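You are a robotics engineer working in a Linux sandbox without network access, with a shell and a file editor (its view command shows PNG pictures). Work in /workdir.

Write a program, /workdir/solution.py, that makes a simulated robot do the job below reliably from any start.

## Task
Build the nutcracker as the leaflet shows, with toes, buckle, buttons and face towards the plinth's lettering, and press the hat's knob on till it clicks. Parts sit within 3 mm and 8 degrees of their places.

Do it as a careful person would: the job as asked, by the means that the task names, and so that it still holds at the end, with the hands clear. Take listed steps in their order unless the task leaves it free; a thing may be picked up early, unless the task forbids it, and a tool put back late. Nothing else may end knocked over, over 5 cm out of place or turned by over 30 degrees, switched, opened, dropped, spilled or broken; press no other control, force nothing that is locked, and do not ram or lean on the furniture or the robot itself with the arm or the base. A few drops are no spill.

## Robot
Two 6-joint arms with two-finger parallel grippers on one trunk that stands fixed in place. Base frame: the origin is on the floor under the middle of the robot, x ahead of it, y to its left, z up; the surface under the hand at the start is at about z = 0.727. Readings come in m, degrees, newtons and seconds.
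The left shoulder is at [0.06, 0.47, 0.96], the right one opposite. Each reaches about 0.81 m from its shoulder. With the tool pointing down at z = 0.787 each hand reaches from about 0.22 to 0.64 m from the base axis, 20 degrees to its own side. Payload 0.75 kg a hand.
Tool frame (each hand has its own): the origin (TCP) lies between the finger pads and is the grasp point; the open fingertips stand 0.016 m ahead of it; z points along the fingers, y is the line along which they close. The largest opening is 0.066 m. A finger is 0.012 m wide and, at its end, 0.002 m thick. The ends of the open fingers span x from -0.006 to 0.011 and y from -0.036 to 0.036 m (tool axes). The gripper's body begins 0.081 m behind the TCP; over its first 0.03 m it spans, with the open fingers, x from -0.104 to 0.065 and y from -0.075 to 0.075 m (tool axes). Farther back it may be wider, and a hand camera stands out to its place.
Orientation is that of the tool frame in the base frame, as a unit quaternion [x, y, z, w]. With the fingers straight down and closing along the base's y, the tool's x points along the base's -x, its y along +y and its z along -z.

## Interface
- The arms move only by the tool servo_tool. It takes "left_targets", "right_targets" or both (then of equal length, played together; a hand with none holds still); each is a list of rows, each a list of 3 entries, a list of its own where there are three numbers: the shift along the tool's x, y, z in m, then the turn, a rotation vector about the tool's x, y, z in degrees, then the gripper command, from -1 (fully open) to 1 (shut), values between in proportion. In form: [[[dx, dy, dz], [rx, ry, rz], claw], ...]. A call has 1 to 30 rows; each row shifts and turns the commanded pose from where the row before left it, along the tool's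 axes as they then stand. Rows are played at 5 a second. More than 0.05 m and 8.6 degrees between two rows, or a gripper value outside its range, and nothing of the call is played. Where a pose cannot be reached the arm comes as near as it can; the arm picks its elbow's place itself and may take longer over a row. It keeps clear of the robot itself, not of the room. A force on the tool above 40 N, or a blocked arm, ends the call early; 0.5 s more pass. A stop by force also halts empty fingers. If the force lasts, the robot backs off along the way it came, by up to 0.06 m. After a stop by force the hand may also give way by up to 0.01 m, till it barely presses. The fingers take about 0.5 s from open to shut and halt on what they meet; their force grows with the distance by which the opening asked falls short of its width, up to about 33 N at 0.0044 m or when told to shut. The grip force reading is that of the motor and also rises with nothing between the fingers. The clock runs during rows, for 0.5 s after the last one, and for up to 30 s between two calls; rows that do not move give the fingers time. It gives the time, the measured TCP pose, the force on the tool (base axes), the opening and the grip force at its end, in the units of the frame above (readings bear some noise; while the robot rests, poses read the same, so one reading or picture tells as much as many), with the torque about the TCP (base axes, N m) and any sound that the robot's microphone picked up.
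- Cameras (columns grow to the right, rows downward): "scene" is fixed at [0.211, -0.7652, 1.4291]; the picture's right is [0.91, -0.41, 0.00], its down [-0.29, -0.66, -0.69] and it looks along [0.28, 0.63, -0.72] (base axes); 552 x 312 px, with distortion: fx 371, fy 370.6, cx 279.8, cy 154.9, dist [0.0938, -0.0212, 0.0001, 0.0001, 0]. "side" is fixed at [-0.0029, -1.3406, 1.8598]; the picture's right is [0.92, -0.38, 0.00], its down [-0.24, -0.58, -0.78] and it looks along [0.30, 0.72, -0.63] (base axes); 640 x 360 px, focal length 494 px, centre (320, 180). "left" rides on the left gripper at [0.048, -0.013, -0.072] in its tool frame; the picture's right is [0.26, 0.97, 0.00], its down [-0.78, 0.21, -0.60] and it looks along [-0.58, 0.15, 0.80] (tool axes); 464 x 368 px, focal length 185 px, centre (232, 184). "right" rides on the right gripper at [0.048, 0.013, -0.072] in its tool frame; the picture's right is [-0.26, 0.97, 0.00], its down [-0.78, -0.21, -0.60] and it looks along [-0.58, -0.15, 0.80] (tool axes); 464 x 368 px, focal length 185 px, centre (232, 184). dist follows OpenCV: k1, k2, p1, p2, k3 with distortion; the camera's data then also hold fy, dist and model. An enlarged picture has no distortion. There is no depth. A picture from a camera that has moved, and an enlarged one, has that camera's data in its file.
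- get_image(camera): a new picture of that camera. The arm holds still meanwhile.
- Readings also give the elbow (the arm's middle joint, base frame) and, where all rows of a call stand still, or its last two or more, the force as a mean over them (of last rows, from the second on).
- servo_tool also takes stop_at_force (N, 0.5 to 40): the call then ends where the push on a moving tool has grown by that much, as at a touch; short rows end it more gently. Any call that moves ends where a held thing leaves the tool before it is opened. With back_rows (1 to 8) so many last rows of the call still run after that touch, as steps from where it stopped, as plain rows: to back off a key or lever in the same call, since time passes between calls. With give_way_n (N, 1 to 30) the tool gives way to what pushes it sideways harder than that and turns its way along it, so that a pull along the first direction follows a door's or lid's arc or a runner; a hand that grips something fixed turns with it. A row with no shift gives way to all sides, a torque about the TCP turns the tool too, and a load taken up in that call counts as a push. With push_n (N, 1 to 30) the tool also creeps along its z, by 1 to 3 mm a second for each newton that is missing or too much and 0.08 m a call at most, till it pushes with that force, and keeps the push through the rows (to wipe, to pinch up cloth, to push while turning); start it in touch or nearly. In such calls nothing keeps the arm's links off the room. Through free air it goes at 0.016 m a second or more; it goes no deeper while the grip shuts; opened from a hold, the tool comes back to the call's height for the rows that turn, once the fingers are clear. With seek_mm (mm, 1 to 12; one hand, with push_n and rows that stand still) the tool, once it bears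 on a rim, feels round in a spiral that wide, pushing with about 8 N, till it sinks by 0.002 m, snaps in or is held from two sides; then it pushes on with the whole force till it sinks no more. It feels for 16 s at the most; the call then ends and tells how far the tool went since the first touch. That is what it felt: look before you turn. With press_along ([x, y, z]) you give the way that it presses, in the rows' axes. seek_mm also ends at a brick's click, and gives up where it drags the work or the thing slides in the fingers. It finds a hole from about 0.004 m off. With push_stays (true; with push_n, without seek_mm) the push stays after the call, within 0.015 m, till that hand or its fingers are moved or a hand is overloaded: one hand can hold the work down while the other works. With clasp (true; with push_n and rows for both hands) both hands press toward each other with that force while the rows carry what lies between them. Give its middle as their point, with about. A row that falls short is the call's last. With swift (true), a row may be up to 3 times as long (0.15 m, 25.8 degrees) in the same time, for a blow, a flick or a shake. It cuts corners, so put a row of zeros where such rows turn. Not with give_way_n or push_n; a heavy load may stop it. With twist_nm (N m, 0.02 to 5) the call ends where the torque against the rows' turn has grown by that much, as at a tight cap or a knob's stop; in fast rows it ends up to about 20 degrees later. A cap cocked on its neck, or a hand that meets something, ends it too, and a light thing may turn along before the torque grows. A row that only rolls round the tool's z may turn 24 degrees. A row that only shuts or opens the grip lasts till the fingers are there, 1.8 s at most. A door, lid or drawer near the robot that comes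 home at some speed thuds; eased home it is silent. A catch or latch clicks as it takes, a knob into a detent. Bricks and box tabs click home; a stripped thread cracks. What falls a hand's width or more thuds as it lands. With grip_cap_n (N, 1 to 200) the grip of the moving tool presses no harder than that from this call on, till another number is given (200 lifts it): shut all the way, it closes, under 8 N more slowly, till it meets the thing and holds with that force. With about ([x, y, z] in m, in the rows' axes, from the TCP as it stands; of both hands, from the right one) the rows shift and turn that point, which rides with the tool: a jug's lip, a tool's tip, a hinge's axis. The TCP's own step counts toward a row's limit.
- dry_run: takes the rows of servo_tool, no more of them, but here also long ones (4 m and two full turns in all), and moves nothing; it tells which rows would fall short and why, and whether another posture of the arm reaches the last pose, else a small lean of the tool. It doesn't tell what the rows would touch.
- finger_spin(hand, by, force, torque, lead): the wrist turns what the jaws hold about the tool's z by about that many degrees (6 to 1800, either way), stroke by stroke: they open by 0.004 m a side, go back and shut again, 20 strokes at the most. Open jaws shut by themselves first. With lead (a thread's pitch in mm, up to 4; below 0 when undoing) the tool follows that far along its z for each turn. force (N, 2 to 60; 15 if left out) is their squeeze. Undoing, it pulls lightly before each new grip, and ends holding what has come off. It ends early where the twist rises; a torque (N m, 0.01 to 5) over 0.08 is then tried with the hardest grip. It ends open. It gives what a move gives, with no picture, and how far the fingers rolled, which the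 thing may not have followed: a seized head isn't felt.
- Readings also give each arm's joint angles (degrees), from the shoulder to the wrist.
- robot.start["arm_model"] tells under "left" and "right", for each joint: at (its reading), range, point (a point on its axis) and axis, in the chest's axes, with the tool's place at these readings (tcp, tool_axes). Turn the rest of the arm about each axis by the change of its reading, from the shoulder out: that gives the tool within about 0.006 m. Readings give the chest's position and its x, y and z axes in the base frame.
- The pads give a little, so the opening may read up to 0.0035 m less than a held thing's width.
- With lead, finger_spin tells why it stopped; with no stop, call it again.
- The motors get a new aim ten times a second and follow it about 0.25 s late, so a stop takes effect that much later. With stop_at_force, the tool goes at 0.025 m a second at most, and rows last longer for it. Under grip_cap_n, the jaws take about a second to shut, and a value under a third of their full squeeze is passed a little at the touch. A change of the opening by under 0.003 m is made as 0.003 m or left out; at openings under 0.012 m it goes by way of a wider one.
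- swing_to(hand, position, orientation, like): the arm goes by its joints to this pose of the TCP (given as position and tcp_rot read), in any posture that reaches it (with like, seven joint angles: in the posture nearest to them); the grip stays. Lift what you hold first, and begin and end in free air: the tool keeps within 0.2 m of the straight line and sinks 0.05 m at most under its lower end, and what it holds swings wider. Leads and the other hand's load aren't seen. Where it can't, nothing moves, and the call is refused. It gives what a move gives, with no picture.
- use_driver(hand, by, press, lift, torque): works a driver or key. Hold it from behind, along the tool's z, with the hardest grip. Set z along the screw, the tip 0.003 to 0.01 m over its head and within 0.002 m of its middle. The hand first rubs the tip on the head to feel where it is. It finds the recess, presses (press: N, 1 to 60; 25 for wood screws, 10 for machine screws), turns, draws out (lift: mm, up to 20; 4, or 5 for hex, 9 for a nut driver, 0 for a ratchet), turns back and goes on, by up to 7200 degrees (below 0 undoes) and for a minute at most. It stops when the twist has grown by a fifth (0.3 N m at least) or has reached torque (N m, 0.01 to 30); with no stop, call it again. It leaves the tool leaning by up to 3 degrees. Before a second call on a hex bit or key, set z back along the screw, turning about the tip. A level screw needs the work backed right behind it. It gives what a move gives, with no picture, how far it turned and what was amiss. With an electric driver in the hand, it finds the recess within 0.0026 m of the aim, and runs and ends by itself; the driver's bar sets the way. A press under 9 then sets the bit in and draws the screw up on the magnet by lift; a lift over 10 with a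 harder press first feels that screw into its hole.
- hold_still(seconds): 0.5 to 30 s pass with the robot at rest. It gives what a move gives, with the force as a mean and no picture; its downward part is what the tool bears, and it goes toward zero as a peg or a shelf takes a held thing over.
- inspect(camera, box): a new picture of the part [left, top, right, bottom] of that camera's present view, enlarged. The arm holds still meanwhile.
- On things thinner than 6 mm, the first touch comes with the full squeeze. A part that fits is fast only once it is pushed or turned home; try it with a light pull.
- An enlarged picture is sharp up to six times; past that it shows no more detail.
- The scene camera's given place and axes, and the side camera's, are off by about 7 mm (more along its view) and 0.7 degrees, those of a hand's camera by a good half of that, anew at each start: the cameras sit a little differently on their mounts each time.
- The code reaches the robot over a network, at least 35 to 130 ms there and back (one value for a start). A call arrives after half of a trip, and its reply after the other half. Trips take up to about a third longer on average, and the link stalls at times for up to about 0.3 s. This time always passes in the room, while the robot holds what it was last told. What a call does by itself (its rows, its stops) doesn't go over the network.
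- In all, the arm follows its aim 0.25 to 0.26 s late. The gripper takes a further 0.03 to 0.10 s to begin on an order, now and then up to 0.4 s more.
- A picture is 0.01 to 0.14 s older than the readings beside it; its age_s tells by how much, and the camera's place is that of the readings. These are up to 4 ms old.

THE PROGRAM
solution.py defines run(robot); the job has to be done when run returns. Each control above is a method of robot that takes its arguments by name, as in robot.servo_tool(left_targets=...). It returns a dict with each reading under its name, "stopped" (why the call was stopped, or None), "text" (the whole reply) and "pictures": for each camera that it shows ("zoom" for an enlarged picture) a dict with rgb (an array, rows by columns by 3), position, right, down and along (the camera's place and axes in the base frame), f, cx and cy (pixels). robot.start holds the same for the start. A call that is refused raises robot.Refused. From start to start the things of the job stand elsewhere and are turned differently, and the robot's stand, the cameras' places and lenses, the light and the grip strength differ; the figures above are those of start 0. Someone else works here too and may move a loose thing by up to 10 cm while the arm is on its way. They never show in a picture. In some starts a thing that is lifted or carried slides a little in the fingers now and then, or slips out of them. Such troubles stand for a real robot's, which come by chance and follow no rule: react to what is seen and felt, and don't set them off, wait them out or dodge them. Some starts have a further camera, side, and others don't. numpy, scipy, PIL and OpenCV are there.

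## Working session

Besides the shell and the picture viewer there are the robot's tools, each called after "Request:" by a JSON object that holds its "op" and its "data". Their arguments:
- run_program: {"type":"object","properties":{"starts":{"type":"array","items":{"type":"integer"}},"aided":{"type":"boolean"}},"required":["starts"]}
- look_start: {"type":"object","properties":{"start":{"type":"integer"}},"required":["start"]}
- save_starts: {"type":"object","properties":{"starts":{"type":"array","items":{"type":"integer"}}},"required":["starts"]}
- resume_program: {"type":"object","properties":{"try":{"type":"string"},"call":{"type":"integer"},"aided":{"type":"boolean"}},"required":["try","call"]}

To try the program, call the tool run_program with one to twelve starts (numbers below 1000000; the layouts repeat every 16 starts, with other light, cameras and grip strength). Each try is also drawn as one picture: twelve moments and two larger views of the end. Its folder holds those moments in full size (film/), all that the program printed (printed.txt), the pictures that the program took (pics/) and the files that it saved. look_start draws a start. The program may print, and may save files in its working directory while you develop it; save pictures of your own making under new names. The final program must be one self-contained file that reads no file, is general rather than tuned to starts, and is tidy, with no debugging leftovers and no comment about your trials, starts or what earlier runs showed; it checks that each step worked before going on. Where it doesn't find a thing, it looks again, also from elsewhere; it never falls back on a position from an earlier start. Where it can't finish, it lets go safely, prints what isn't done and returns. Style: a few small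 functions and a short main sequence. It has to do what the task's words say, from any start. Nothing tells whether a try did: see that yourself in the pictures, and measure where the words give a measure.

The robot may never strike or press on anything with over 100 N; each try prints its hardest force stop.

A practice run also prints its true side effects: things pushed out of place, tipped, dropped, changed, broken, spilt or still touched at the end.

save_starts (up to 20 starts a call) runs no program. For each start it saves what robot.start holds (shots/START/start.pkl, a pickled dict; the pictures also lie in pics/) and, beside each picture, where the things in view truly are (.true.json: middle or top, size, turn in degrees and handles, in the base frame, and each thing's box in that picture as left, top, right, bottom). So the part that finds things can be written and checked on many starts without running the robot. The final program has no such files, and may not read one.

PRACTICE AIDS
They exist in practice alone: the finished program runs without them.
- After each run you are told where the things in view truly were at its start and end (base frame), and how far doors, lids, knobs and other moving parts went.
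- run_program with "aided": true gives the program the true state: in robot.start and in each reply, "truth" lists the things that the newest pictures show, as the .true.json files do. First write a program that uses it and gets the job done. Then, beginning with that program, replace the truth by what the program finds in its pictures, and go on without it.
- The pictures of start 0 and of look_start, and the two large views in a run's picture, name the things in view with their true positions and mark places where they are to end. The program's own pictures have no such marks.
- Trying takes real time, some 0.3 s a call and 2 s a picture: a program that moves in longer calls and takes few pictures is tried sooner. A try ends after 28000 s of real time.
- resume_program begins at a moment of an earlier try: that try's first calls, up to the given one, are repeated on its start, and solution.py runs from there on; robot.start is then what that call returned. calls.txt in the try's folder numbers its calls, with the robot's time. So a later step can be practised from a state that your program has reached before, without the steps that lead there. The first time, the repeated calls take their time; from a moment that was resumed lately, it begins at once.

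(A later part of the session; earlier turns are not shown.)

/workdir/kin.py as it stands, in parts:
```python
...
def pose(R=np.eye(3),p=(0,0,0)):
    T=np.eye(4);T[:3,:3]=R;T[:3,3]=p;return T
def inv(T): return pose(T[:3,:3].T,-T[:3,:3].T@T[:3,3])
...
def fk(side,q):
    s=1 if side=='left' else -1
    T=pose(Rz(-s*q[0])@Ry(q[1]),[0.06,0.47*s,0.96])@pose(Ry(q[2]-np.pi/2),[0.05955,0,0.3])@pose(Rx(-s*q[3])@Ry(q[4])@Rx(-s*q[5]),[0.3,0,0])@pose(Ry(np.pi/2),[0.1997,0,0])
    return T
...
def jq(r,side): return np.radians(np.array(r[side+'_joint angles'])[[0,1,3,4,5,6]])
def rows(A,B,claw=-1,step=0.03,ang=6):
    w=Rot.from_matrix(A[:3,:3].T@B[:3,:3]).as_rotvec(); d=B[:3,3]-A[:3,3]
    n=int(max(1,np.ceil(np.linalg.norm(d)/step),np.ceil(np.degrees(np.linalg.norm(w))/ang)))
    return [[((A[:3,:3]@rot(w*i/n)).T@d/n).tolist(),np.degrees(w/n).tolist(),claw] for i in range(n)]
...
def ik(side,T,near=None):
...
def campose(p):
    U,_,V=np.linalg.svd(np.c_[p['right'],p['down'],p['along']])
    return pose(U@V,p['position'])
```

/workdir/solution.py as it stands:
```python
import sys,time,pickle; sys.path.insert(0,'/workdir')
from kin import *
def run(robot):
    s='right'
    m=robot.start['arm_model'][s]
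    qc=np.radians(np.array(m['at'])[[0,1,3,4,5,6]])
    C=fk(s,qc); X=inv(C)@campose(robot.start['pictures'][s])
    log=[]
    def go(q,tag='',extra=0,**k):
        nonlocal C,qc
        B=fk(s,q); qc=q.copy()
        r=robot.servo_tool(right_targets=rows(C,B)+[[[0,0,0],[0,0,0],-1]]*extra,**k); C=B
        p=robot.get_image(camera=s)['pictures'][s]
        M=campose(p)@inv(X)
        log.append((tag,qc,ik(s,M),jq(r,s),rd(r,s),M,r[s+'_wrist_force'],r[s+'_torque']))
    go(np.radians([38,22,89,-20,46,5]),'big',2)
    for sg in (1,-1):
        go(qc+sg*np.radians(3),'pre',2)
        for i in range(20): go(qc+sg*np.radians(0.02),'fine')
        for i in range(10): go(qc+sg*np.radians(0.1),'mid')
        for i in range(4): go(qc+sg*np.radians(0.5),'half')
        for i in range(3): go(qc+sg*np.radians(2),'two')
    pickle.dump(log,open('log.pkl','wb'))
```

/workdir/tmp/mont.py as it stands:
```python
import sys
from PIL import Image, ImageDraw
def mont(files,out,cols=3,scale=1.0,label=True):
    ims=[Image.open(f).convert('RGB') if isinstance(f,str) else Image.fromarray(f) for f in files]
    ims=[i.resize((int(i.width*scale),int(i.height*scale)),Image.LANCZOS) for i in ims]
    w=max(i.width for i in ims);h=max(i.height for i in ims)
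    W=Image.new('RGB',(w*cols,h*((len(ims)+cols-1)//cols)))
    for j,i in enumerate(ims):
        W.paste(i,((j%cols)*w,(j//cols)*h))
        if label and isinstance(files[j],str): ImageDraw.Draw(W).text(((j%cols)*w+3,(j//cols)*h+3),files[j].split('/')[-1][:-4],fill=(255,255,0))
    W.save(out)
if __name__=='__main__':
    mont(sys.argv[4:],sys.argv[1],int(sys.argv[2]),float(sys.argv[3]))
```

View /workdir/tmp/a.png

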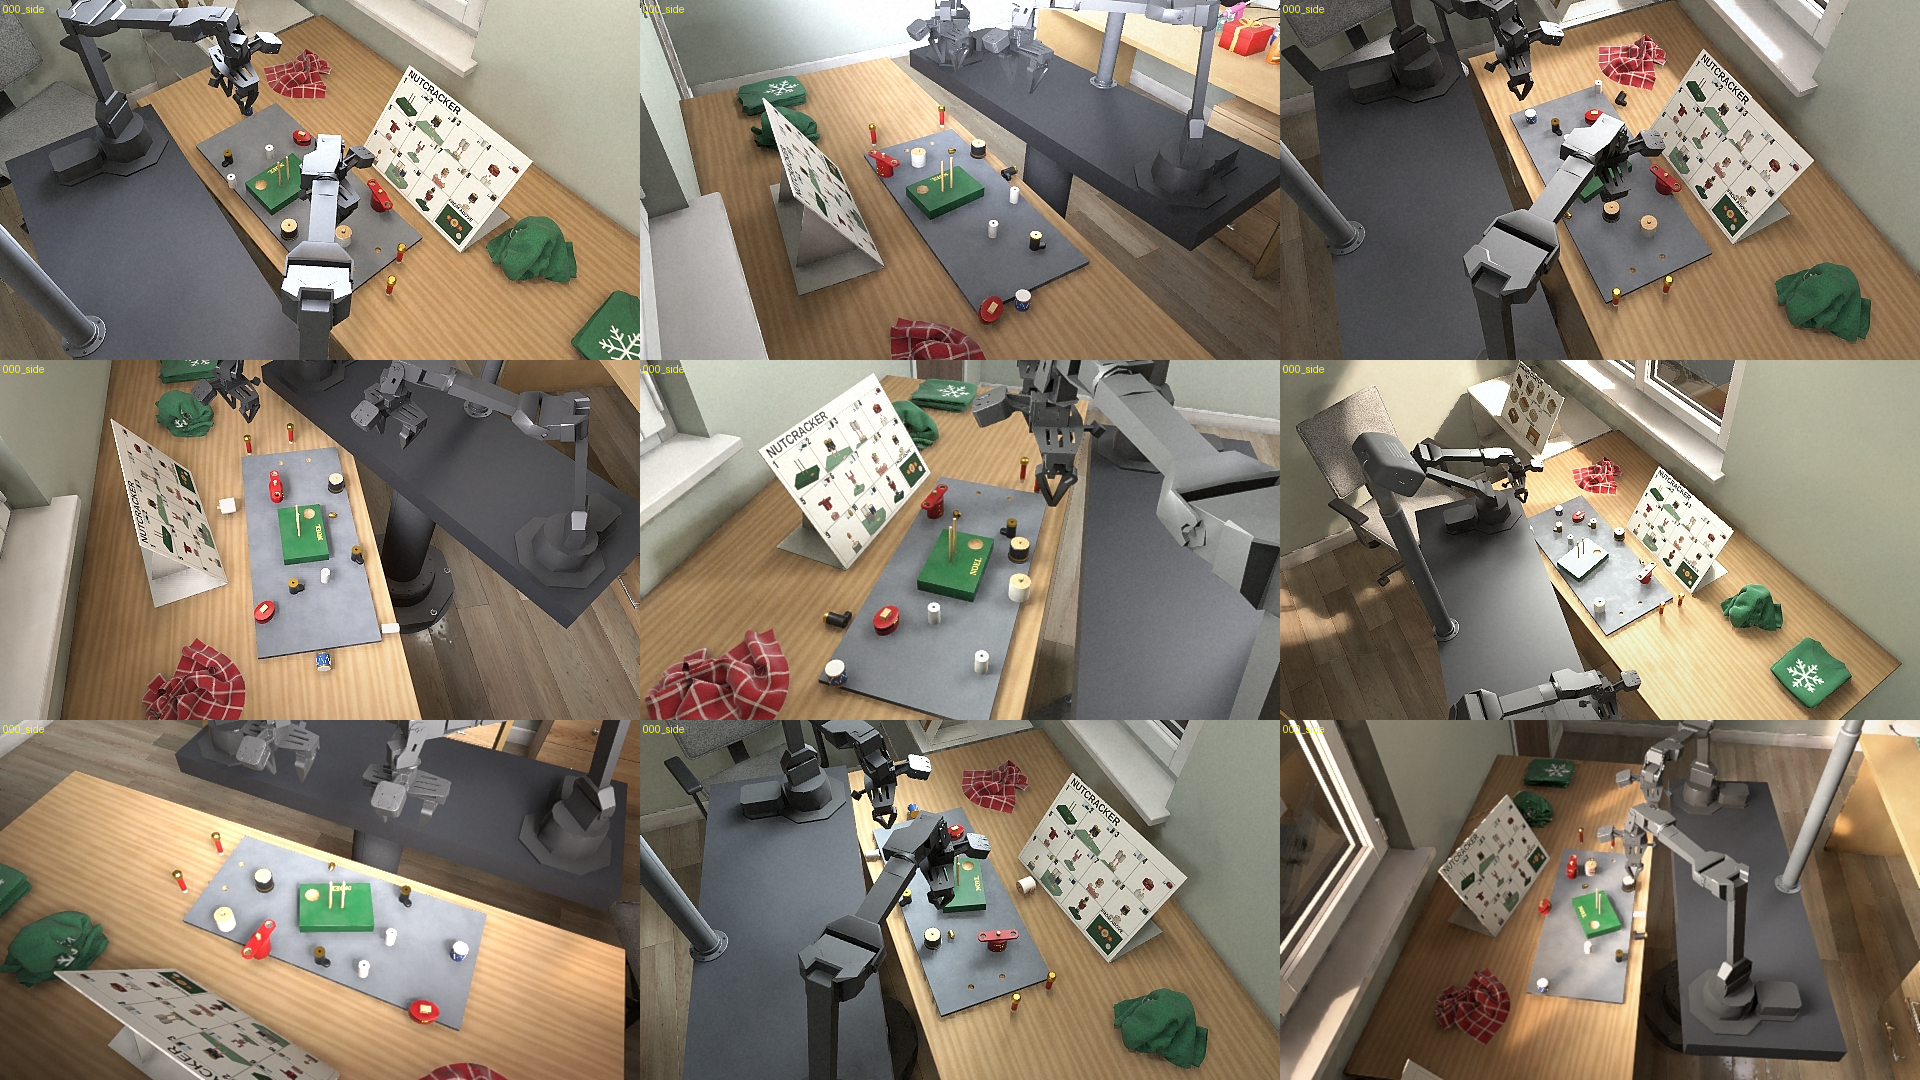

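```bash
cd /workdir
cat > gather.py <<'E'
import sys,time,pickle; sys.path.insert(0,'/workdir')
from kin import *
LO=np.radians([-170,-100,10,-170,12,-170]);HI=np.radians([170,68,170,170,122,170])
def run(robot):
    rng=np.random.default_rng(int(robot.start['left_position'][0]*1e4))
    st=robot.start; Q={};X={};claw={'left':-1,'right':-1}
    for s in ('left','right'):
        Q[s]=np.radians(np.array(st['arm_model'][s]['at'])[[0,1,3,4,5,6]]); X[s]=inv(fk(s,Q[s]))@campose(st['pictures'][s])
    log=[]
    def go(s,q):
        n=int(np.ceil(np.abs(q-Q[s]).max()/0.07+1e-6))
        while True:
            Ts=[fk(s,Q[s]+(q-Q[s])*i/n) for i in range(n+1)]
            R=[rows(a,b,claw[s],0.045,8) for a,b in zip(Ts,Ts[1:])]
            if all(len(r)==1 for r in R): break
            n+=2
        R=[r[0] for r in R]+[[[0,0,0],[0,0,0],claw[s]]]*3
        for i in range(0,len(R),30): r=robot.servo_tool(**{s+'_targets':R[i:i+30]})
        Q[s]=q
        if r['stopped'] or np.abs(jq(r,s)-q).max()>0.1: print('ODD',r['stopped'],np.degrees(q),np.degrees(jq(r,s)))
        return r
    def zoom(cam,p,P,size):
        c=inv(campose(p))@np.r_[P,1]; x=c[:2]/c[2]; h,w=p['rgb'].shape[:2]
        if 'dist' in p: x=x*(1+p['dist'][0]*(x@x)+p['dist'][1]*(x@x)**2)
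        u=x*p['f']+[p['cx'],p['cy']]; hh=min(h/2,max(h/12,size/2/c[2]*p['f']*np.sqrt(1+x@x))); e=np.array([hh*w/h,hh]); u=np.clip(u,e,[w,h]-e)
        return robot.inspect(camera=cam,box=np.r_[u-e,u+e].round(2).tolist())['pictures']['zoom']
    def safe(s,q):
        for t in np.linspace(0,1,12):
            T=fk(s,Q[s]+(q-Q[s])*t)
            P=np.array([[0,0,.016,1]]+[[x,y,-.081,1] for x in (-.11,.065) for y in (-.075,.075)]+[[0,0,-.24,1]])@T.T
            if P[:,2].min()<0.90 or (P[:,0]-0.7*(P[:,2]-0.73)).max()>0.55: return False
        return True
    def view(s,P,d0,d1):
        for k in range(5000):
            z=rng.normal(size=3); z[2]=-abs(z[2]); z/=np.linalg.norm(z)
            if z[2]>-0.4: continue
            y=np.cross(z,rng.normal(size=3)+[-1.5,0,-1.5]); y/=np.linalg.norm(y); R=np.c_[np.cross(y,z),y,z]
            d=rng.uniform(d0,d1+k/20000)
            T=pose(R,P-R@(X[s][:3,3]+d*np.array([-0.28,0,0.96])))
            q=ik(s,T)
            if q is not None and (q>LO).all() and (q<HI).all() and abs(q[3])<1.7 and safe(s,q): return q
    truth=st['truth']; pl=[t for t in truth if 'plinth' in t['name']][0]
    park=np.radians([-10,-30,100,0,100,0])
    for s in Q: go(s,park)
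    for cam in ('scene','side'):
        p=st['pictures'][cam]
        log.append(dict(cam=cam,tag='all',pics=[zoom(cam,p,pl['centre'],2)]+[zoom(cam,p,t['centre'],0.2 if t is pl else 0.1) for t in truth if 'size' in t and t['size'][0]<0.2]))
    for s in Q:
        for i in range(22):
            claw[s]=[-1,-1,0,1,-0.5,0.5][i%6]
            r=go(s,view(s,np.array(pl['centre'])-[0,0,.03],0.22,0.38))
            p=robot.get_image(camera=s)['pictures'][s]
            log.append(dict(cam=s,tag='plinth',qc=Q[s],r=r,pics=[p,zoom(s,p,np.array(pl['centre'])-[0,0,.03],0.22)]))
        claw[s]=-1
        for t in truth:
            if 'size' in t and t['size'][0]<0.11 and (t['centre'][1]>pl['centre'][1])==(s=='left'):
                for i in range(3):
                    q=view(s,np.array(t['centre']),0.2,0.25)
                    if q is None: continue
                    r=go(s,q); p=robot.get_image(camera=s)['pictures'][s]
                    log.append(dict(cam=s,tag=t['name'],thing=t,qc=Q[s],r=r,pics=[p,zoom(s,p,t['centre'],0.1)]))
        go(s,park)
    pickle.dump(dict(log=log,truth=truth,X=X),open('log.pkl','wb'))
E
cp gather.py solution.py
```

```text
(no output)
```

Request:
{"op": "run_program", "data": {"starts": [0,14,9], "aided": true}}

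```text
start 0: the program ran to its end; ended at 379 s after 280 calls; force stops 0; side effects: none; picture: runs/008_start0/film.png
truly, at the start (base frame, m): green plinth middle [0.448, -0.062, 0.801], turned -98.0 degrees; black boot middle [0.615, 0.224, 0.76], turned 9.0 degrees; white leg middle [0.469, 0.086, 0.759], turned -98.0 degrees; black boot middle [0.515, 0.076, 0.76], turned -3.0 degrees; white leg middle [0.333, 0.151, 0.759], turned -113.0 degrees; belted coat skirt middle [0.622, 0.148, 0.756], turned -21.0 degrees; red chest middle [0.542, -0.226, 0.772], turned -164.0 degrees; red arm middle [0.252, -0.418, 0.766], turned -154.0 degrees; red arm middle [0.582, -0.322, 0.766], turned 20.0 degrees; painted head middle [0.396, -0.197, 0.765], turned 39.0 degrees; tall black hat middle [0.308, -0.144, 0.763], turned 136.0 degrees; blue drum middle [0.554, 0.251, 0.757], turned -44.0 degrees; gold hat knob middle [0.355, -0.054, 0.747], turned -75.0 degrees; grey project board middle [0.448, -0.062, 0.733], turned -98.0 degrees
truly, at the end (base frame, m): green plinth middle [0.448, -0.062, 0.801], turned -98.0 degrees; black boot middle [0.615, 0.224, 0.76], turned 9.0 degrees; white leg middle [0.469, 0.086, 0.759], turned -98.0 degrees; black boot middle [0.515, 0.076, 0.76], turned -3.0 degrees; white leg middle [0.333, 0.151, 0.759], turned -113.0 degrees; belted coat skirt middle [0.622, 0.148, 0.756], turned -21.0 degrees; red chest middle [0.542, -0.226, 0.772], turned -164.0 degrees; red arm middle [0.252, -0.418, 0.766], turned -154.0 degrees; red arm middle [0.582, -0.322, 0.766], turned 20.0 degrees; painted head middle [0.396, -0.197, 0.765], turned 39.0 degrees; tall black hat middle [0.308, -0.144, 0.763], turned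 136.0 degrees; blue drum middle [0.554, 0.251, 0.757], turned -44.0 degrees; gold hat knob middle [0.355, -0.054, 0.747], turned -75.0 degrees

start 14: the program ran to its end; ended at 410 s after 279 calls; force stops 0; side effects: none; picture: runs/008_start14/film.png
truly, at the start (base frame, m): green plinth middle [0.444, 0.111, 0.797], turned 83.0 degrees; black boot middle [0.394, 0.321, 0.755], turned -150.0 degrees; white leg middle [0.391, 0.251, 0.755], turned 38.0 degrees; black boot middle [0.279, 0.094, 0.755], turned -60.0 degrees; white leg middle [0.21, 0.297, 0.733], turned -93.0 degrees; belted coat skirt middle [0.471, 0.314, 0.752], turned 17.0 degrees; red chest middle [0.491, -0.1, 0.768], turned -7.0 degrees; red arm middle [0.485, -0.279, 0.761], turned -35.0 degrees; red arm middle [0.584, -0.244, 0.761], turned -140.0 degrees; painted head middle [0.63, 0.069, 0.742], turned 104.0 degrees; tall black hat middle [0.329, -0.051, 0.759], turned 84.0 degrees; blue drum middle [0.364, 0.449, 0.738], turned 7.0 degrees; gold hat knob middle [0.38, -0.045, 0.742], turned -27.0 degrees; grey project board middle [0.413, 0.089, 0.728], turned -83.0 degrees
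truly, at the end (base frame, m): green plinth middle [0.444, 0.111, 0.797], turned 83.0 degrees; black boot middle [0.394, 0.321, 0.755], turned -150.0 degrees; white leg middle [0.391, 0.251, 0.755], turned 38.0 degrees; black boot middle [0.279, 0.094, 0.755], turned -60.0 degrees; white leg middle [0.21, 0.297, 0.733], turned -93.0 degrees; belted coat skirt middle [0.471, 0.314, 0.752], turned 17.0 degrees; red chest middle [0.491, -0.1, 0.768], turned -7.0 degrees; red arm middle [0.485, -0.279, 0.761], turned -35.0 degrees; red arm middle [0.584, -0.244, 0.761], turned -140.0 degrees; painted head middle [0.63, 0.069, 0.742], turned 104.0 degrees; tall black hat middle [0.329, -0.051, 0.759], turned 84.0 degrees; blue drum middle [0.364, 0.449, 0.738], turned 7.0 degrees; gold hat knob middle [0.38, -0.045, 0.742], turned -27.0 degrees

start 9: the program ran to its end; ended at 405 s after 280 calls; force stops 0; side effects: none; picture: runs/008_start9/film.png
truly, at the start (base frame, m): green plinth middle [0.422, 0.022, 0.804], turned -82.0 degrees; black boot middle [0.555, 0.034, 0.763], turned -135.0 degrees; white leg middle [0.401, 0.171, 0.762], turned -82.0 degrees; black boot middle [0.295, 0.148, 0.763], turned 4.0 degrees; white leg middle [0.311, 0.204, 0.762], turned 138.0 degrees; belted coat skirt middle [0.289, 0.028, 0.759], turned 4.0 degrees; red chest middle [0.559, -0.171, 0.775], turned 85.0 degrees; red arm middle [0.358, -0.363, 0.769], turned -61.0 degrees; red arm middle [0.442, -0.377, 0.769], turned -113.0 degrees; painted head middle [0.462, -0.149, 0.768], turned -41.0 degrees; tall black hat middle [0.373, -0.153, 0.766], turned 72.0 degrees; blue drum middle [0.469, 0.356, 0.76], turned 19.0 degrees; gold hat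 knob middle [0.363, -0.097, 0.75], turned 121.0 degrees; grey project board middle [0.422, 0.022, 0.736], turned -82.0 degrees
truly, at the end (base frame, m): green plinth middle [0.422, 0.022, 0.804], turned -82.0 degrees; black boot middle [0.555, 0.034, 0.763], turned -135.0 degrees; white leg middle [0.401, 0.171, 0.762], turned -82.0 degrees; black boot middle [0.295, 0.148, 0.763], turned 4.0 degrees; white leg middle [0.311, 0.204, 0.762], turned 138.0 degrees; belted coat skirt middle [0.289, 0.028, 0.759], turned 4.0 degrees; red chest middle [0.559, -0.171, 0.775], turned 85.0 degrees; red arm middle [0.358, -0.363, 0.769], turned -61.0 degrees; red arm middle [0.442, -0.377, 0.769], turned -113.0 degrees; painted head middle [0.462, -0.149, 0.768], turned -41.0 degrees; tall black hat middle [0.373, -0.153, 0.766], turned 72.0 degrees; blue drum middle [0.469, 0.356, 0.76], turned 19.0 degrees; gold hat knob middle [0.363, -0.097, 0.75], turned 121.0 degrees
```

```bash
cd /workdir; ls runs; du -sh runs; df -h . | tail -1
```

```text
002_start2
003_start0
004_start0
005_start0
006_start0
008_start0
008_start14
008_start9
486M	runs
/dev/vda        252G  2.0G   80G   3% /
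```

```bash
cd /workdir; ls -l --time-style=full-iso runs/008_start*/log.pkl runs/008_start*/solution.py | cut -c30-; python3 - <<'E'
import pickle,sys
sys.path.insert(0,'tmp')
from mont import mont
ims=[]
for s,names in ((0,['black boot','red chest','gold hat knob']),(14,['painted head','red chest','blue drum']),(9,['belted coat skirt','tall black hat'])):
    L=pickle.load(open(f'runs/008_start{s}/log.pkl','rb'))['log']
    for n in names:
        ims+=[e['pics'][1]['rgb'] for e in L if e['tag']==n][:3]
mont(ims,'tmp/a.png',6,0.7)
E
```

```text
5879 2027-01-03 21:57:07.918898255 +0000 runs/008_start0/log.pkl
3558 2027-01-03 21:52:55.139987221 +0000 runs/008_start0/solution.py
8784 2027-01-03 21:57:29.170899152 +0000 runs/008_start14/log.pkl
3558 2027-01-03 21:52:55.348462620 +0000 runs/008_start14/solution.py
3220 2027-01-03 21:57:26.054899020 +0000 runs/008_start9/log.pkl
3558 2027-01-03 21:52:55.794493919 +0000 runs/008_start9/solution.py
```

View /workdir/tmp/a.png

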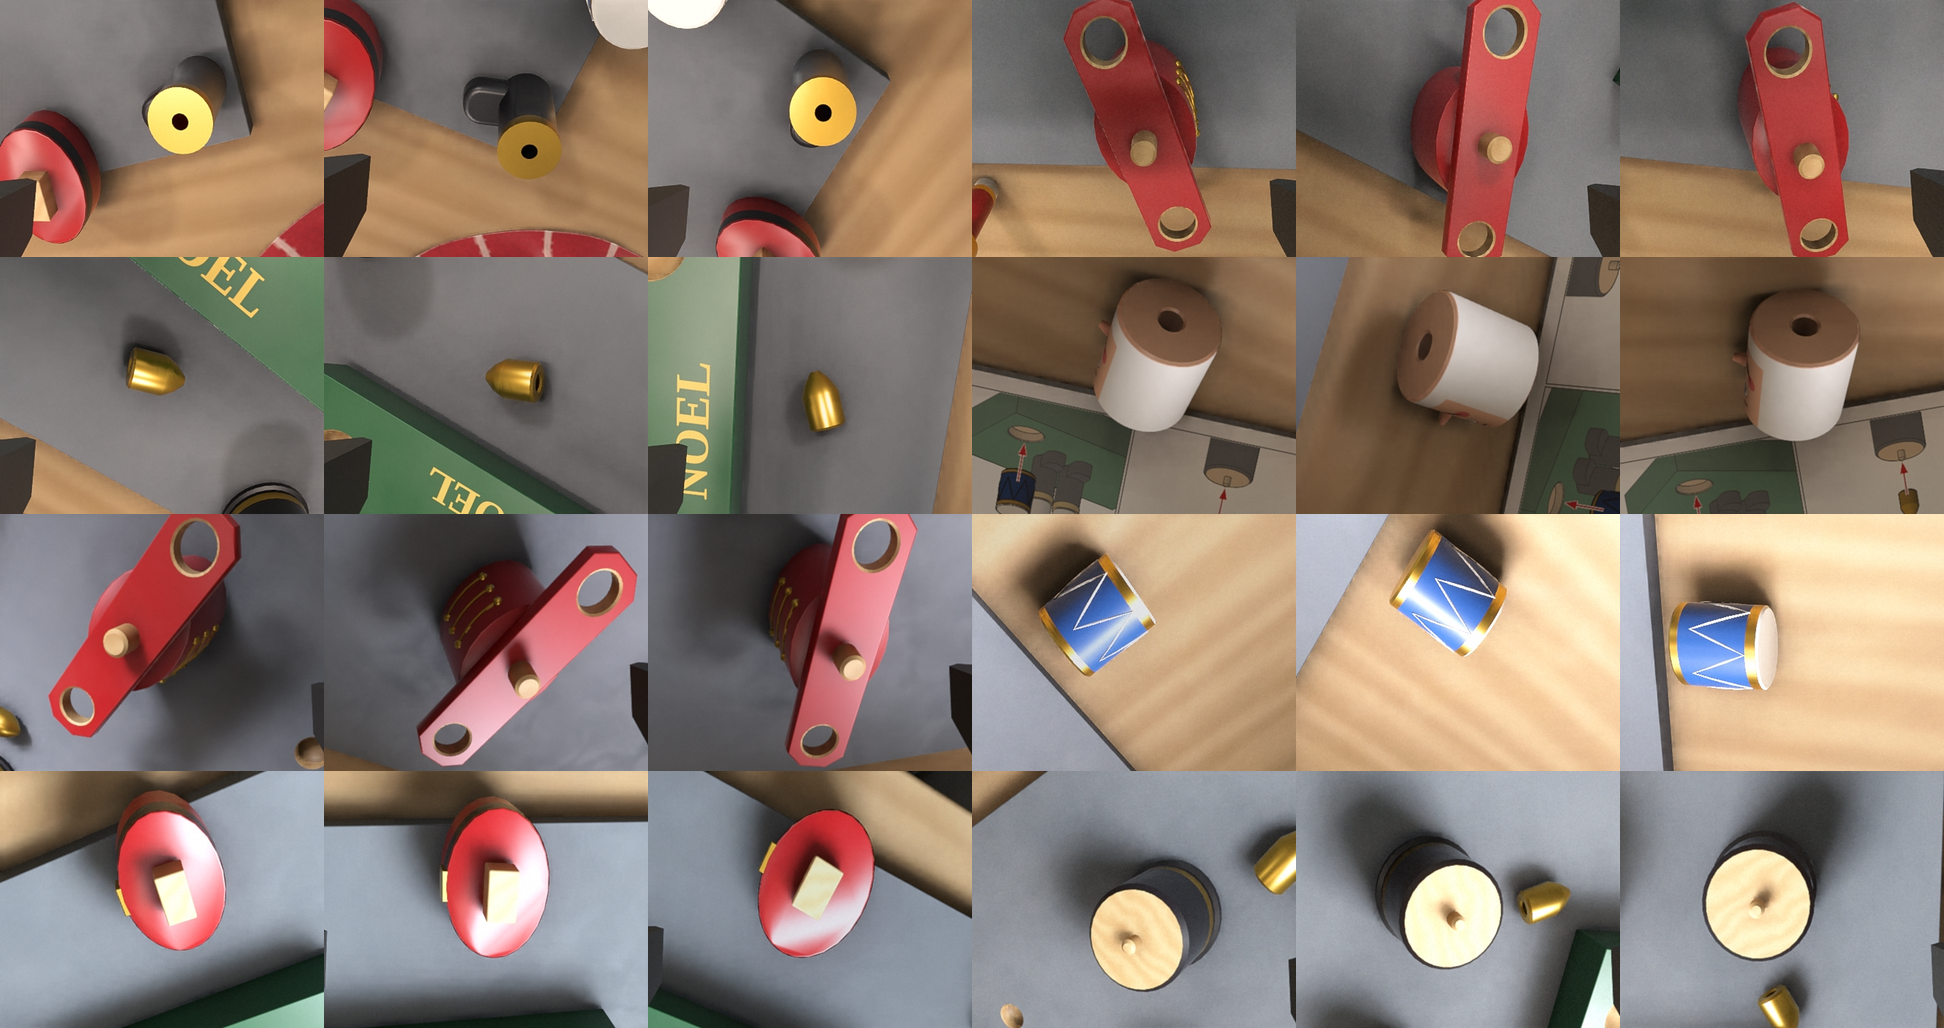

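```bash
cd /workdir; mkdir -p src; cat > src/a_geometry.py <<'E'
import itertools

import cv2
import numpy as np
from scipy.spatial import ConvexHull
from scipy.spatial.transform import Rotation

MM, DEG = 0.001, np.pi / 180
X, Y, Z = np.eye(3)
norm = np.linalg.norm


# ---------------------------------------------------------------- poses

def pose(turn=(0, 0, 0), at=(0, 0, 0)):
    """A 4x4 pose from a rotation (vector or matrix) and a position."""
    T, turn = np.eye(4), np.asarray(turn, float)
    T[:3, :3] = turn if turn.ndim == 2 else cv2.Rodrigues(turn)[0]
    T[:3, 3] = at
    return T


def inv(T):
    return np.linalg.inv(T)


def apply(T, points):
    return np.asarray(points) @ T[:3, :3].T + T[:3, 3]


def unit(v):
    return v / (norm(v, axis=-1, keepdims=True) + 1e-12)


def moved(T, step):
    """T shifted by step[:3] and turned about its own origin by step[3:]."""
    return pose(pose(step[3:])[:3, :3] @ T[:3, :3], T[:3, 3] + step[:3])


def offset(A, B):
    """The step that moves pose A to pose B."""
    return np.r_[B[:3, 3] - A[:3, 3], Rotation.from_matrix(B[:3, :3] @ A[:3, :3].T).as_rotvec()]


def spread(*sigmas):
    """The weight matrix of a pose that is known to so many mm (3 values) and degrees (3 values)."""
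    return np.diag((np.repeat(sigmas, 6 // len(sigmas)) * np.repeat([MM, DEG], 3)) ** -2.0)


# ---------------------------------------------------------------- shapes

PAINTS = dict(none=(150, 130, 110), table=(185, 140, 95), grey=(120, 122, 128), green=(50, 115, 65),
              black=(35, 35, 37), gold=(185, 140, 45), white=(215, 212, 205), red=(170, 35, 35),
              wood=(215, 170, 120), blue=(45, 80, 160), skin=(205, 140, 105), hole=(55, 42, 32))
PAINT = {name: i for i, name in enumerate(PAINTS)}


def lathe(*profile, at=(0, 0), oval=1.0):
    """Corner points of a round solid from (radius, height) pairs."""
    angles = np.linspace(0, 2 * np.pi, 40 if max(profile)[0] > 9 else 20, endpoint=False)
    return [(at[0] + r * np.cos(a), at[1] + oval * r * np.sin(a), z) for r, z in profile for a in angles]


def block(xs, ys, zs):
    return list(itertools.product(xs, ys, zs))


class Shape:
    """A union of convex, painted solids (given in mm), with points along their edges."""

    def __init__(self, spacing, *solids):
        self.solids, self.corners, edges = [], [], []
        for paint, points in solids:
            hull = ConvexHull(np.array(points) * MM)
            self.solids.append((PAINT[paint], np.unique(hull.equations.round(7), axis=0)))
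            self.corners.append(hull.points)
            edges += self.edge_points(hull, spacing * MM)
        self.points, self.tangents, self.left, self.right = np.array(edges).transpose(1, 0, 2)
        self.sharp = (self.left * self.right).sum(1) < np.cos(25 * DEG)
        self.corners = np.vstack(self.corners)
        self.middle = (self.corners.min(0) + self.corners.max(0)) / 2
        self.radius = norm(self.corners - self.middle, axis=1).max()

    @staticmethod
    def edge_points(hull, spacing):
        for face, (corners, neighbours) in enumerate(zip(hull.simplices, hull.neighbors)):
            for k, other in enumerate(neighbours):
                left, right = hull.equations[[face, other], :3]
                if other > face and left @ right < 0.99999:
                    a, b = hull.points[np.delete(corners, k)]
                    count = int(norm(b - a) / spacing + 0.8)
                    for i in range(count):
                        yield a + (b - a) * (i + 0.5) / count, unit(b - a), left, right


class Body:
    """A shape at a pose; a camera is a body without a shape."""

    def __init__(self, shape, T, name=''):
        self.shape, self.pose, self.name = shape, T, name

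    @property
    def middle(self):
        return apply(self.pose, self.shape.middle)


def cast(bodies, origin, rays):
    """For each ray: 1 / depth, paint and index of the body that it meets first."""
    near, paint, which = np.zeros(len(rays)), np.zeros(len(rays), int), np.full(len(rays), -1)
    directions = unit(rays)
    for index, body in enumerate(bodies):
        to = body.middle - origin
        reach = to @ to - body.shape.radius ** 2
        chosen = np.flatnonzero(directions @ to > (np.sqrt(reach) if reach > 0 else -np.inf))
        if not len(chosen):
            continue
        start = np.r_[(origin - body.pose[:3, 3]) @ body.pose[:3, :3], 1]
        local = (rays[chosen] @ body.pose[:3, :3]).T.astype(np.float32)
        for colour, planes in body.shape.solids:
            height = planes @ start + 1e-12
            if height.max() > 0:
                scaled = (planes[:, :3] / -height[:, None]).astype(np.float32)
                enter, leave = (scaled[height > 0] @ local).min(0), (scaled[height < 0] @ local).max(0)
                hit = (enter > leave) & (enter > near[chosen])
                near[chosen[hit]], paint[chosen[hit]], which[chosen[hit]] = enter[hit], colour, index
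    return near, paint, which
E
cat > src/c_vision.py <<'E'


# ---------------------------------------------------------------- measuring poses in pictures

TONES = np.array([[0.3, 0.5, 0.2], [1.0, -1.0, 0.0], [0.4, 0.4, -0.8]], np.float32)


def tones(rgb):
    """Lightness, redness and yellowness on a log scale, on which shade changes little but the first."""
    return np.log(np.asarray(rgb, np.float32) + 40) @ TONES.T


PAINT_TONES = tones(list(PAINTS.values()))


class View:
    """A picture, with the camera (eye) that took it."""

    def __init__(self, picture, eye):
        self.rgb, self.eye, self.f = picture['rgb'], eye, picture['f']
        self.centre = np.array([picture['cx'], picture['cy']]) - 0.5
        self.size = np.array(self.rgb.shape[1::-1])
        self.smooth = cv2.GaussianBlur(self.rgb.astype(np.float32), (0, 0), 0.7)

    def project(self, points):
        local = (points - self.eye.pose[:3, 3]) @ self.eye.pose[:3, :3]
        depth = np.maximum(local[..., 2:], 1e-4)
        return self.f * local[..., :2] / depth + self.centre, depth[..., 0]

    def rays(self, pixels):
        return np.c_[(pixels - self.centre) / self.f, np.ones(len(pixels))] @ self.eye.pose[:3, :3].T

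    def cast(self, bodies, pixels):
        return cast(bodies, self.eye.pose[:3, 3], self.rays(pixels))

    def sample(self, pixels):
        return cv2.remap(self.smooth, pixels.astype(np.float32), None, cv2.INTER_LINEAR, None, cv2.BORDER_REPLICATE)


class Outline:
    """The edges of a body that a view should show, and the steps in colour found across each of them."""

    def __init__(self, view, body, scene):
        self.view, self.body, shape = view, body, body.shape
        sight = apply(inv(body.pose), view.eye.pose[:3, 3]) - shape.points
        left, right = (shape.left * sight).sum(1) > 0, (shape.right * sight).sum(1) > 0
        pixels, depth = view.project(apply(body.pose, shape.points))
        inside = ((pixels > 3) & (pixels < view.size - 4)).all(1)
        index = np.flatnonzero(inside & ((left != right) | (shape.sharp & left)))
        index = index[np.unique((pixels[index] // 2) @ [1, 1000], return_index=True)[1]]
        pixels, depth = pixels[index], depth[index]
        along = unit(view.project(apply(body.pose, shape.points[index] + 1e-4 * shape.tangents[index]))[0] - pixels)
        across = along[:, ::-1] * [1, -1]
        sides = view.cast(scene, np.vstack([pixels - 0.4 * across, pixels + 0.4 * across]))
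        near, paint, _ = (side.reshape(2, -1) for side in sides)
        seen = near.min(0) * (depth * (1 - 1 / view.f) - 0.1 * MM) < 1
        self.index, self.along, self.across, self.paint = index[seen], along[seen], across[seen], paint[:, seen]
        self.points = shape.points[self.index]

    def search(self, reach):
        """Rate every place within reach (pixels) across each edge point as the place of that edge."""
        self.start = self.view.project(apply(self.body.pose, self.points))[0]
        steps = np.arange(-reach - 2, reach + 3)
        line = self.start[:, None] + steps[:, None] * self.across[:, None]
        colours = sum(self.view.sample(line + k * self.along[:, None]) for k in (-1.2, 0, 1.2)) / 3
        strength = norm(colours[:, 2:] - colours[:, :-2], axis=2)
        before, here, after = strength[:, :-2], strength[:, 1:-1], strength[:, 2:]
        self.places = steps[2:-2] + np.clip(0.5 * (after - before) / (np.abs(2 * here - before - after) + 1e-6), -1, 1)
        tone = tones(colours)
        change = tone[:, 4:] - tone[:, :-4]
        wanted = PAINT_TONES[self.paint[1]] - PAINT_TONES[self.paint[0]]
        wanted[:, 0] *= np.where(np.abs(wanted[:, 0]) > 0.6, 0.6, 0.1)
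        agreement = (change * wanted[:, None]).sum(2) / (norm(wanted, axis=1)[:, None] ** 2 + 0.01)
        trust = np.clip(norm(wanted, axis=1)[:, None] / 0.2, 0, 0.9) * (self.paint > 0).all(0)[:, None]
        contrast = norm(change, axis=2) ** 2
        self.merit = ((here >= before) & (here > after)) * contrast / (contrast + 0.08 ** 2)
        self.merit = self.merit * (1 - trust + trust * np.clip(3 * agreement, 0, 1))

    def match(self, width):
        """Miss (pixels), weight, position and the miss's slope for each point at the present poses."""
        world = apply(self.body.pose, self.points)
        pixels, depth = self.view.project(world)
        misses = self.places - ((pixels - self.start) * self.across).sum(1)[:, None]
        rating = self.merit * np.exp(-0.5 * (misses / width) ** 2)
        best = np.arange(len(world)), rating.argmax(1)
        slope = np.c_[self.view.f * self.across, -((pixels - self.view.centre) * self.across).sum(1)]
        return misses[best], rating[best], world, (slope / depth[:, None]) @ self.view.eye.pose[:3, :3].T


def solve(outlines, priors, widths):
    """Move the bodies and eyes in priors ({body: (pose, weight matrix)}) till the outlines fit; gives the covariance."""
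    slot = {body: slice(6 * i, 6 * i + 6) for i, body in enumerate(priors)}
    for width in widths:
        H, g = np.zeros((6 * len(slot),) * 2), np.zeros(6 * len(slot))
        for body, (T, weight) in priors.items():
            H[slot[body], slot[body]], g[slot[body]] = weight, weight @ offset(body.pose, T)
        for outline in outlines:
            pixels = max(0.8, width * outline.scale)
            miss, weight, world, slope = outline.match(pixels)
            J = np.zeros((len(miss), len(g)))
            for body, sign in ((outline.body, 1), (outline.view.eye, -1)):
                if body in slot:
                    J[:, slot[body]] = sign * np.c_[slope, np.cross(world - body.pose[:3, 3], slope)]
            weighted = J.T * weight / pixels ** 2
            H, g = H + weighted @ J, g + weighted @ miss
        step = np.linalg.solve(H, g)
        for body in priors:
            body.pose = moved(body.pose, step[slot[body]])
    return inv(H)


def outlines_of(views, bodies, scene, reach):
    outlines = [Outline(view, body, scene) for view in views for body in bodies]
    outlines = [outline for outline in outlines if len(outline.points) > 3]
    for outline in outlines:
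        outline.scale = outline.view.f / np.median(outline.view.project(apply(outline.body.pose, outline.points))[1])
        outline.search(int(np.clip(2 * reach * outline.scale, 3, 60)))
    return outlines


def fit(views, bodies, scene, priors, reach):
    """Fit the bodies' edges to the views, from poses that are off by up to about reach."""
    while True:
        outlines = outlines_of(views, bodies, scene, reach)
        covariance = solve(outlines, priors, reach * np.geomspace(1, 0.25, 6))
        if reach < 0.6 * MM:
            return outlines, covariance
        reach /= 3


def support(outlines, body):
    """The share of a body's edges that the pictures bear out."""
    weights = [outline.match(1.0)[1] for outline in outlines if outline.body is body]
    return sum(w.sum() for w in weights) / (sum(len(w) for w in weights) + 10)
E
cat > dev.py <<'E'
import pickle,sys,glob,time,os
os.environ['OPENBLAS_NUM_THREADS']='1'
sys.path.insert(0,'/workdir/tmp')
from mont import mont
import kin
for f in sorted(glob.glob('/workdir/src/[a-y]_*.py')): exec(compile(open(f).read(),f,'exec'))
def draw(view,outlines=None,scale=1,bodies=None,scene=None):
    im=cv2.resize(view.rgb,None,fx=scale,fy=scale,interpolation=cv2.INTER_CUBIC)
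    if outlines is None: outlines=outlines_of([view],bodies,scene or bodies,0.0005)
    for o in outlines:
        if o.view is view:
            px=view.project(apply(o.body.pose,o.points))[0]; w=o.match(1.0)[1]
            for p,k in zip(px,w):
                cv2.circle(im,tuple((((p+.5)*scale-.5)*16).astype(int).tolist()),10,(0,255,0) if k>0.3 else (255,0,255),-1,cv2.LINE_AA,4)
    return im
def tpose(t):
    return pose(Z*t['yaw']*DEG,[*t['centre'][:2],t['foot_top_z'][0]])
E
cat > tmp/t1.py <<'E'
from dev import *
D=pickle.load(open('runs/008_start0/log.pkl','rb'))
T={t['name'].split()[-1]:t for t in D['truth']}
pl=Body(Shape(3,('green',block((-85,85),(-60,60),(0,25))),('wood',lathe((3,25),(3,124),(2,125),at=(13,10))),('wood',lathe((3,25),(3,124),(2,125),at=(-13,10))),('wood',lathe((17,24.9),(17,25.02),at=(58,-25)))),tpose(T['plinth']))
bo=Body(Shape(5,('grey',block((-330,330),(-150,150),(0,12)))),tpose(T['board']))
ims=[]
for e in D['log'][:1]+D['log'][2:7]:
    eye=Body(None,kin.campose(e['pics'][0]))
    for p in e['pics'][:2]:
        ims.append(draw(View(p,eye),bodies=[pl,bo]))
mont(ims,'tmp/a.png',4,0.9)
E
PYTHONPATH=. python3 tmp/t1.py
```

```text
Traceback (most recent call last):
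  File "/workdir/tmp/t1.py", line 1, in <module>
    from dev import *
  File "/workdir/dev.py", line 6, in <module>
    for f in sorted(glob.glob('/workdir/src/[a-y]_*.py')): exec(compile(open(f).read(),f,'exec'))
                                                           ~~~~^^^^^^^^^^^^^^^^^^^^^^^^^^^^^^^^^^
  File "/workdir/src/a_geometry.py", line 3, in <module>
    import cv2
ModuleNotFoundError: No module named 'cv2'
```

View /workdir/tmp/a.png

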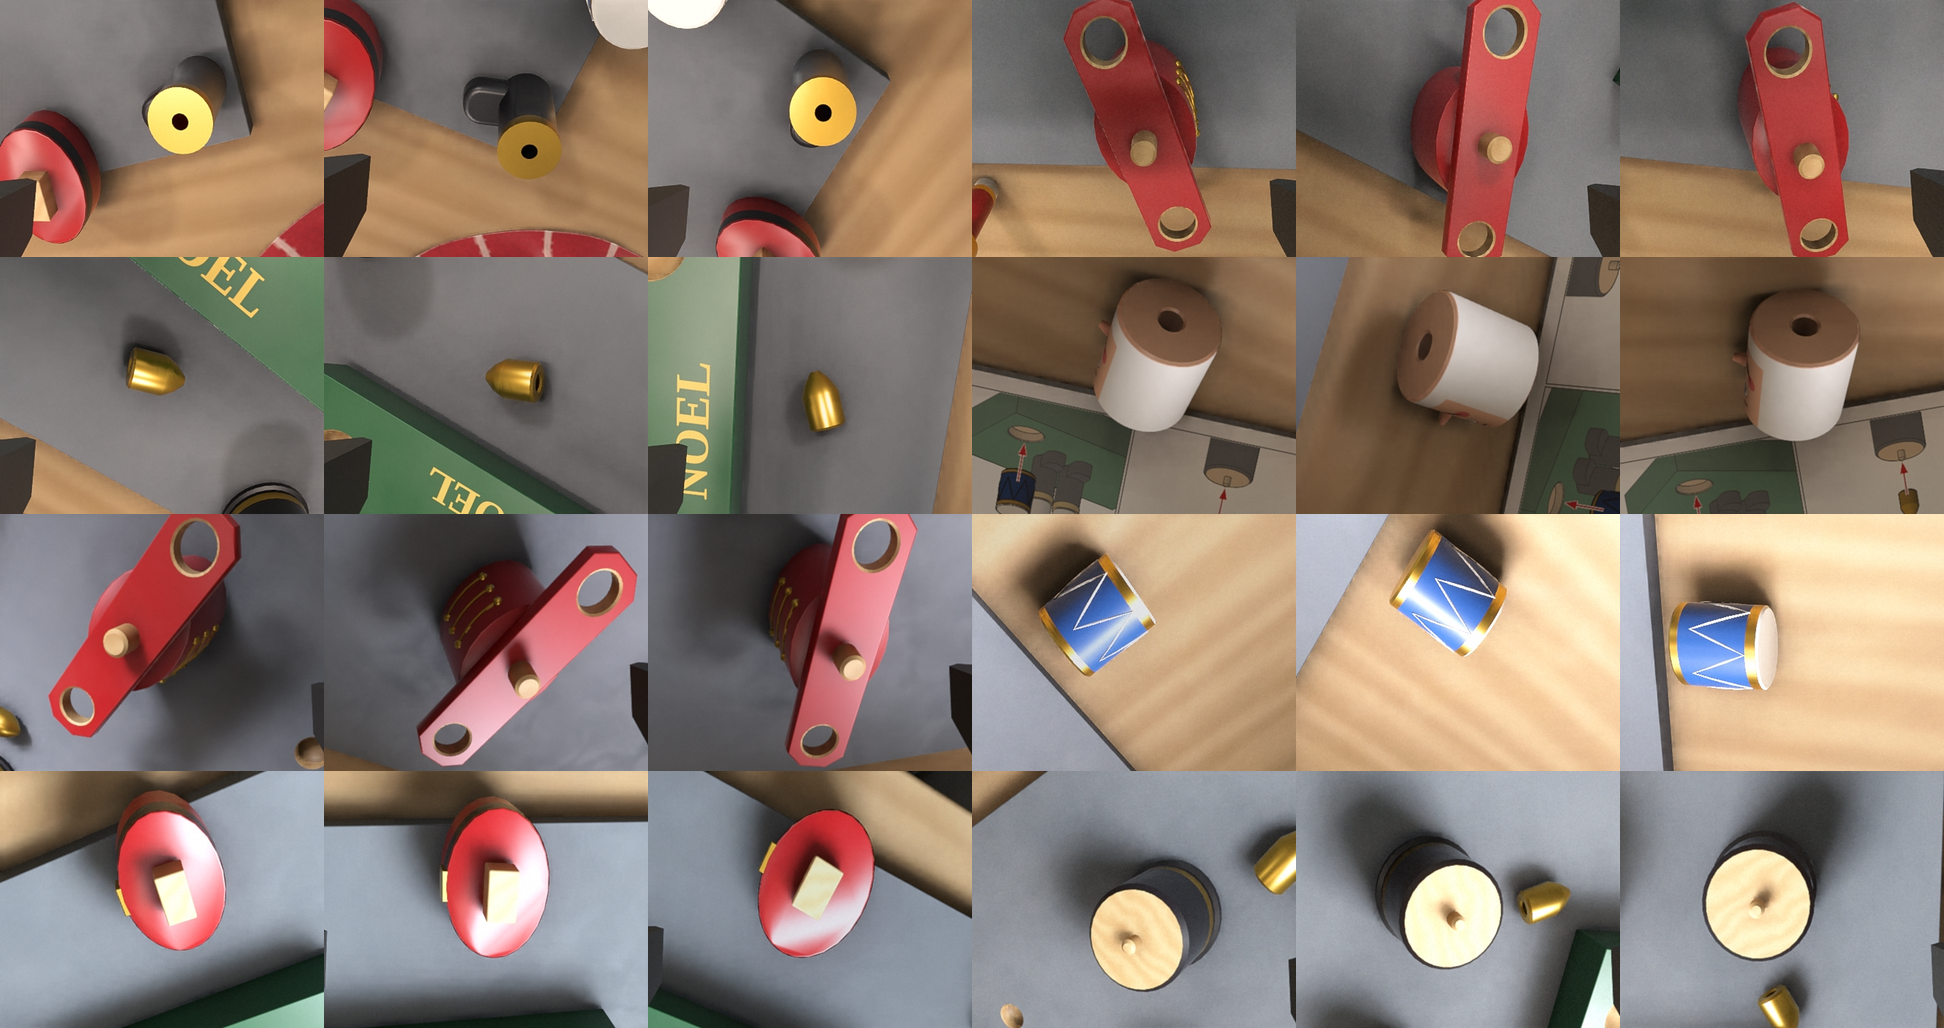

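```bash
cd /workdir; echo $PYTHONPATH; cat > py <<'E'
#!/bin/bash
OPENBLAS_NUM_THREADS=1 PYTHONPATH=$PYTHONPATH:/workdir exec python3 "$@"
E
chmod +x py; ./py tmp/t1.py
```

```text
(no output)
```

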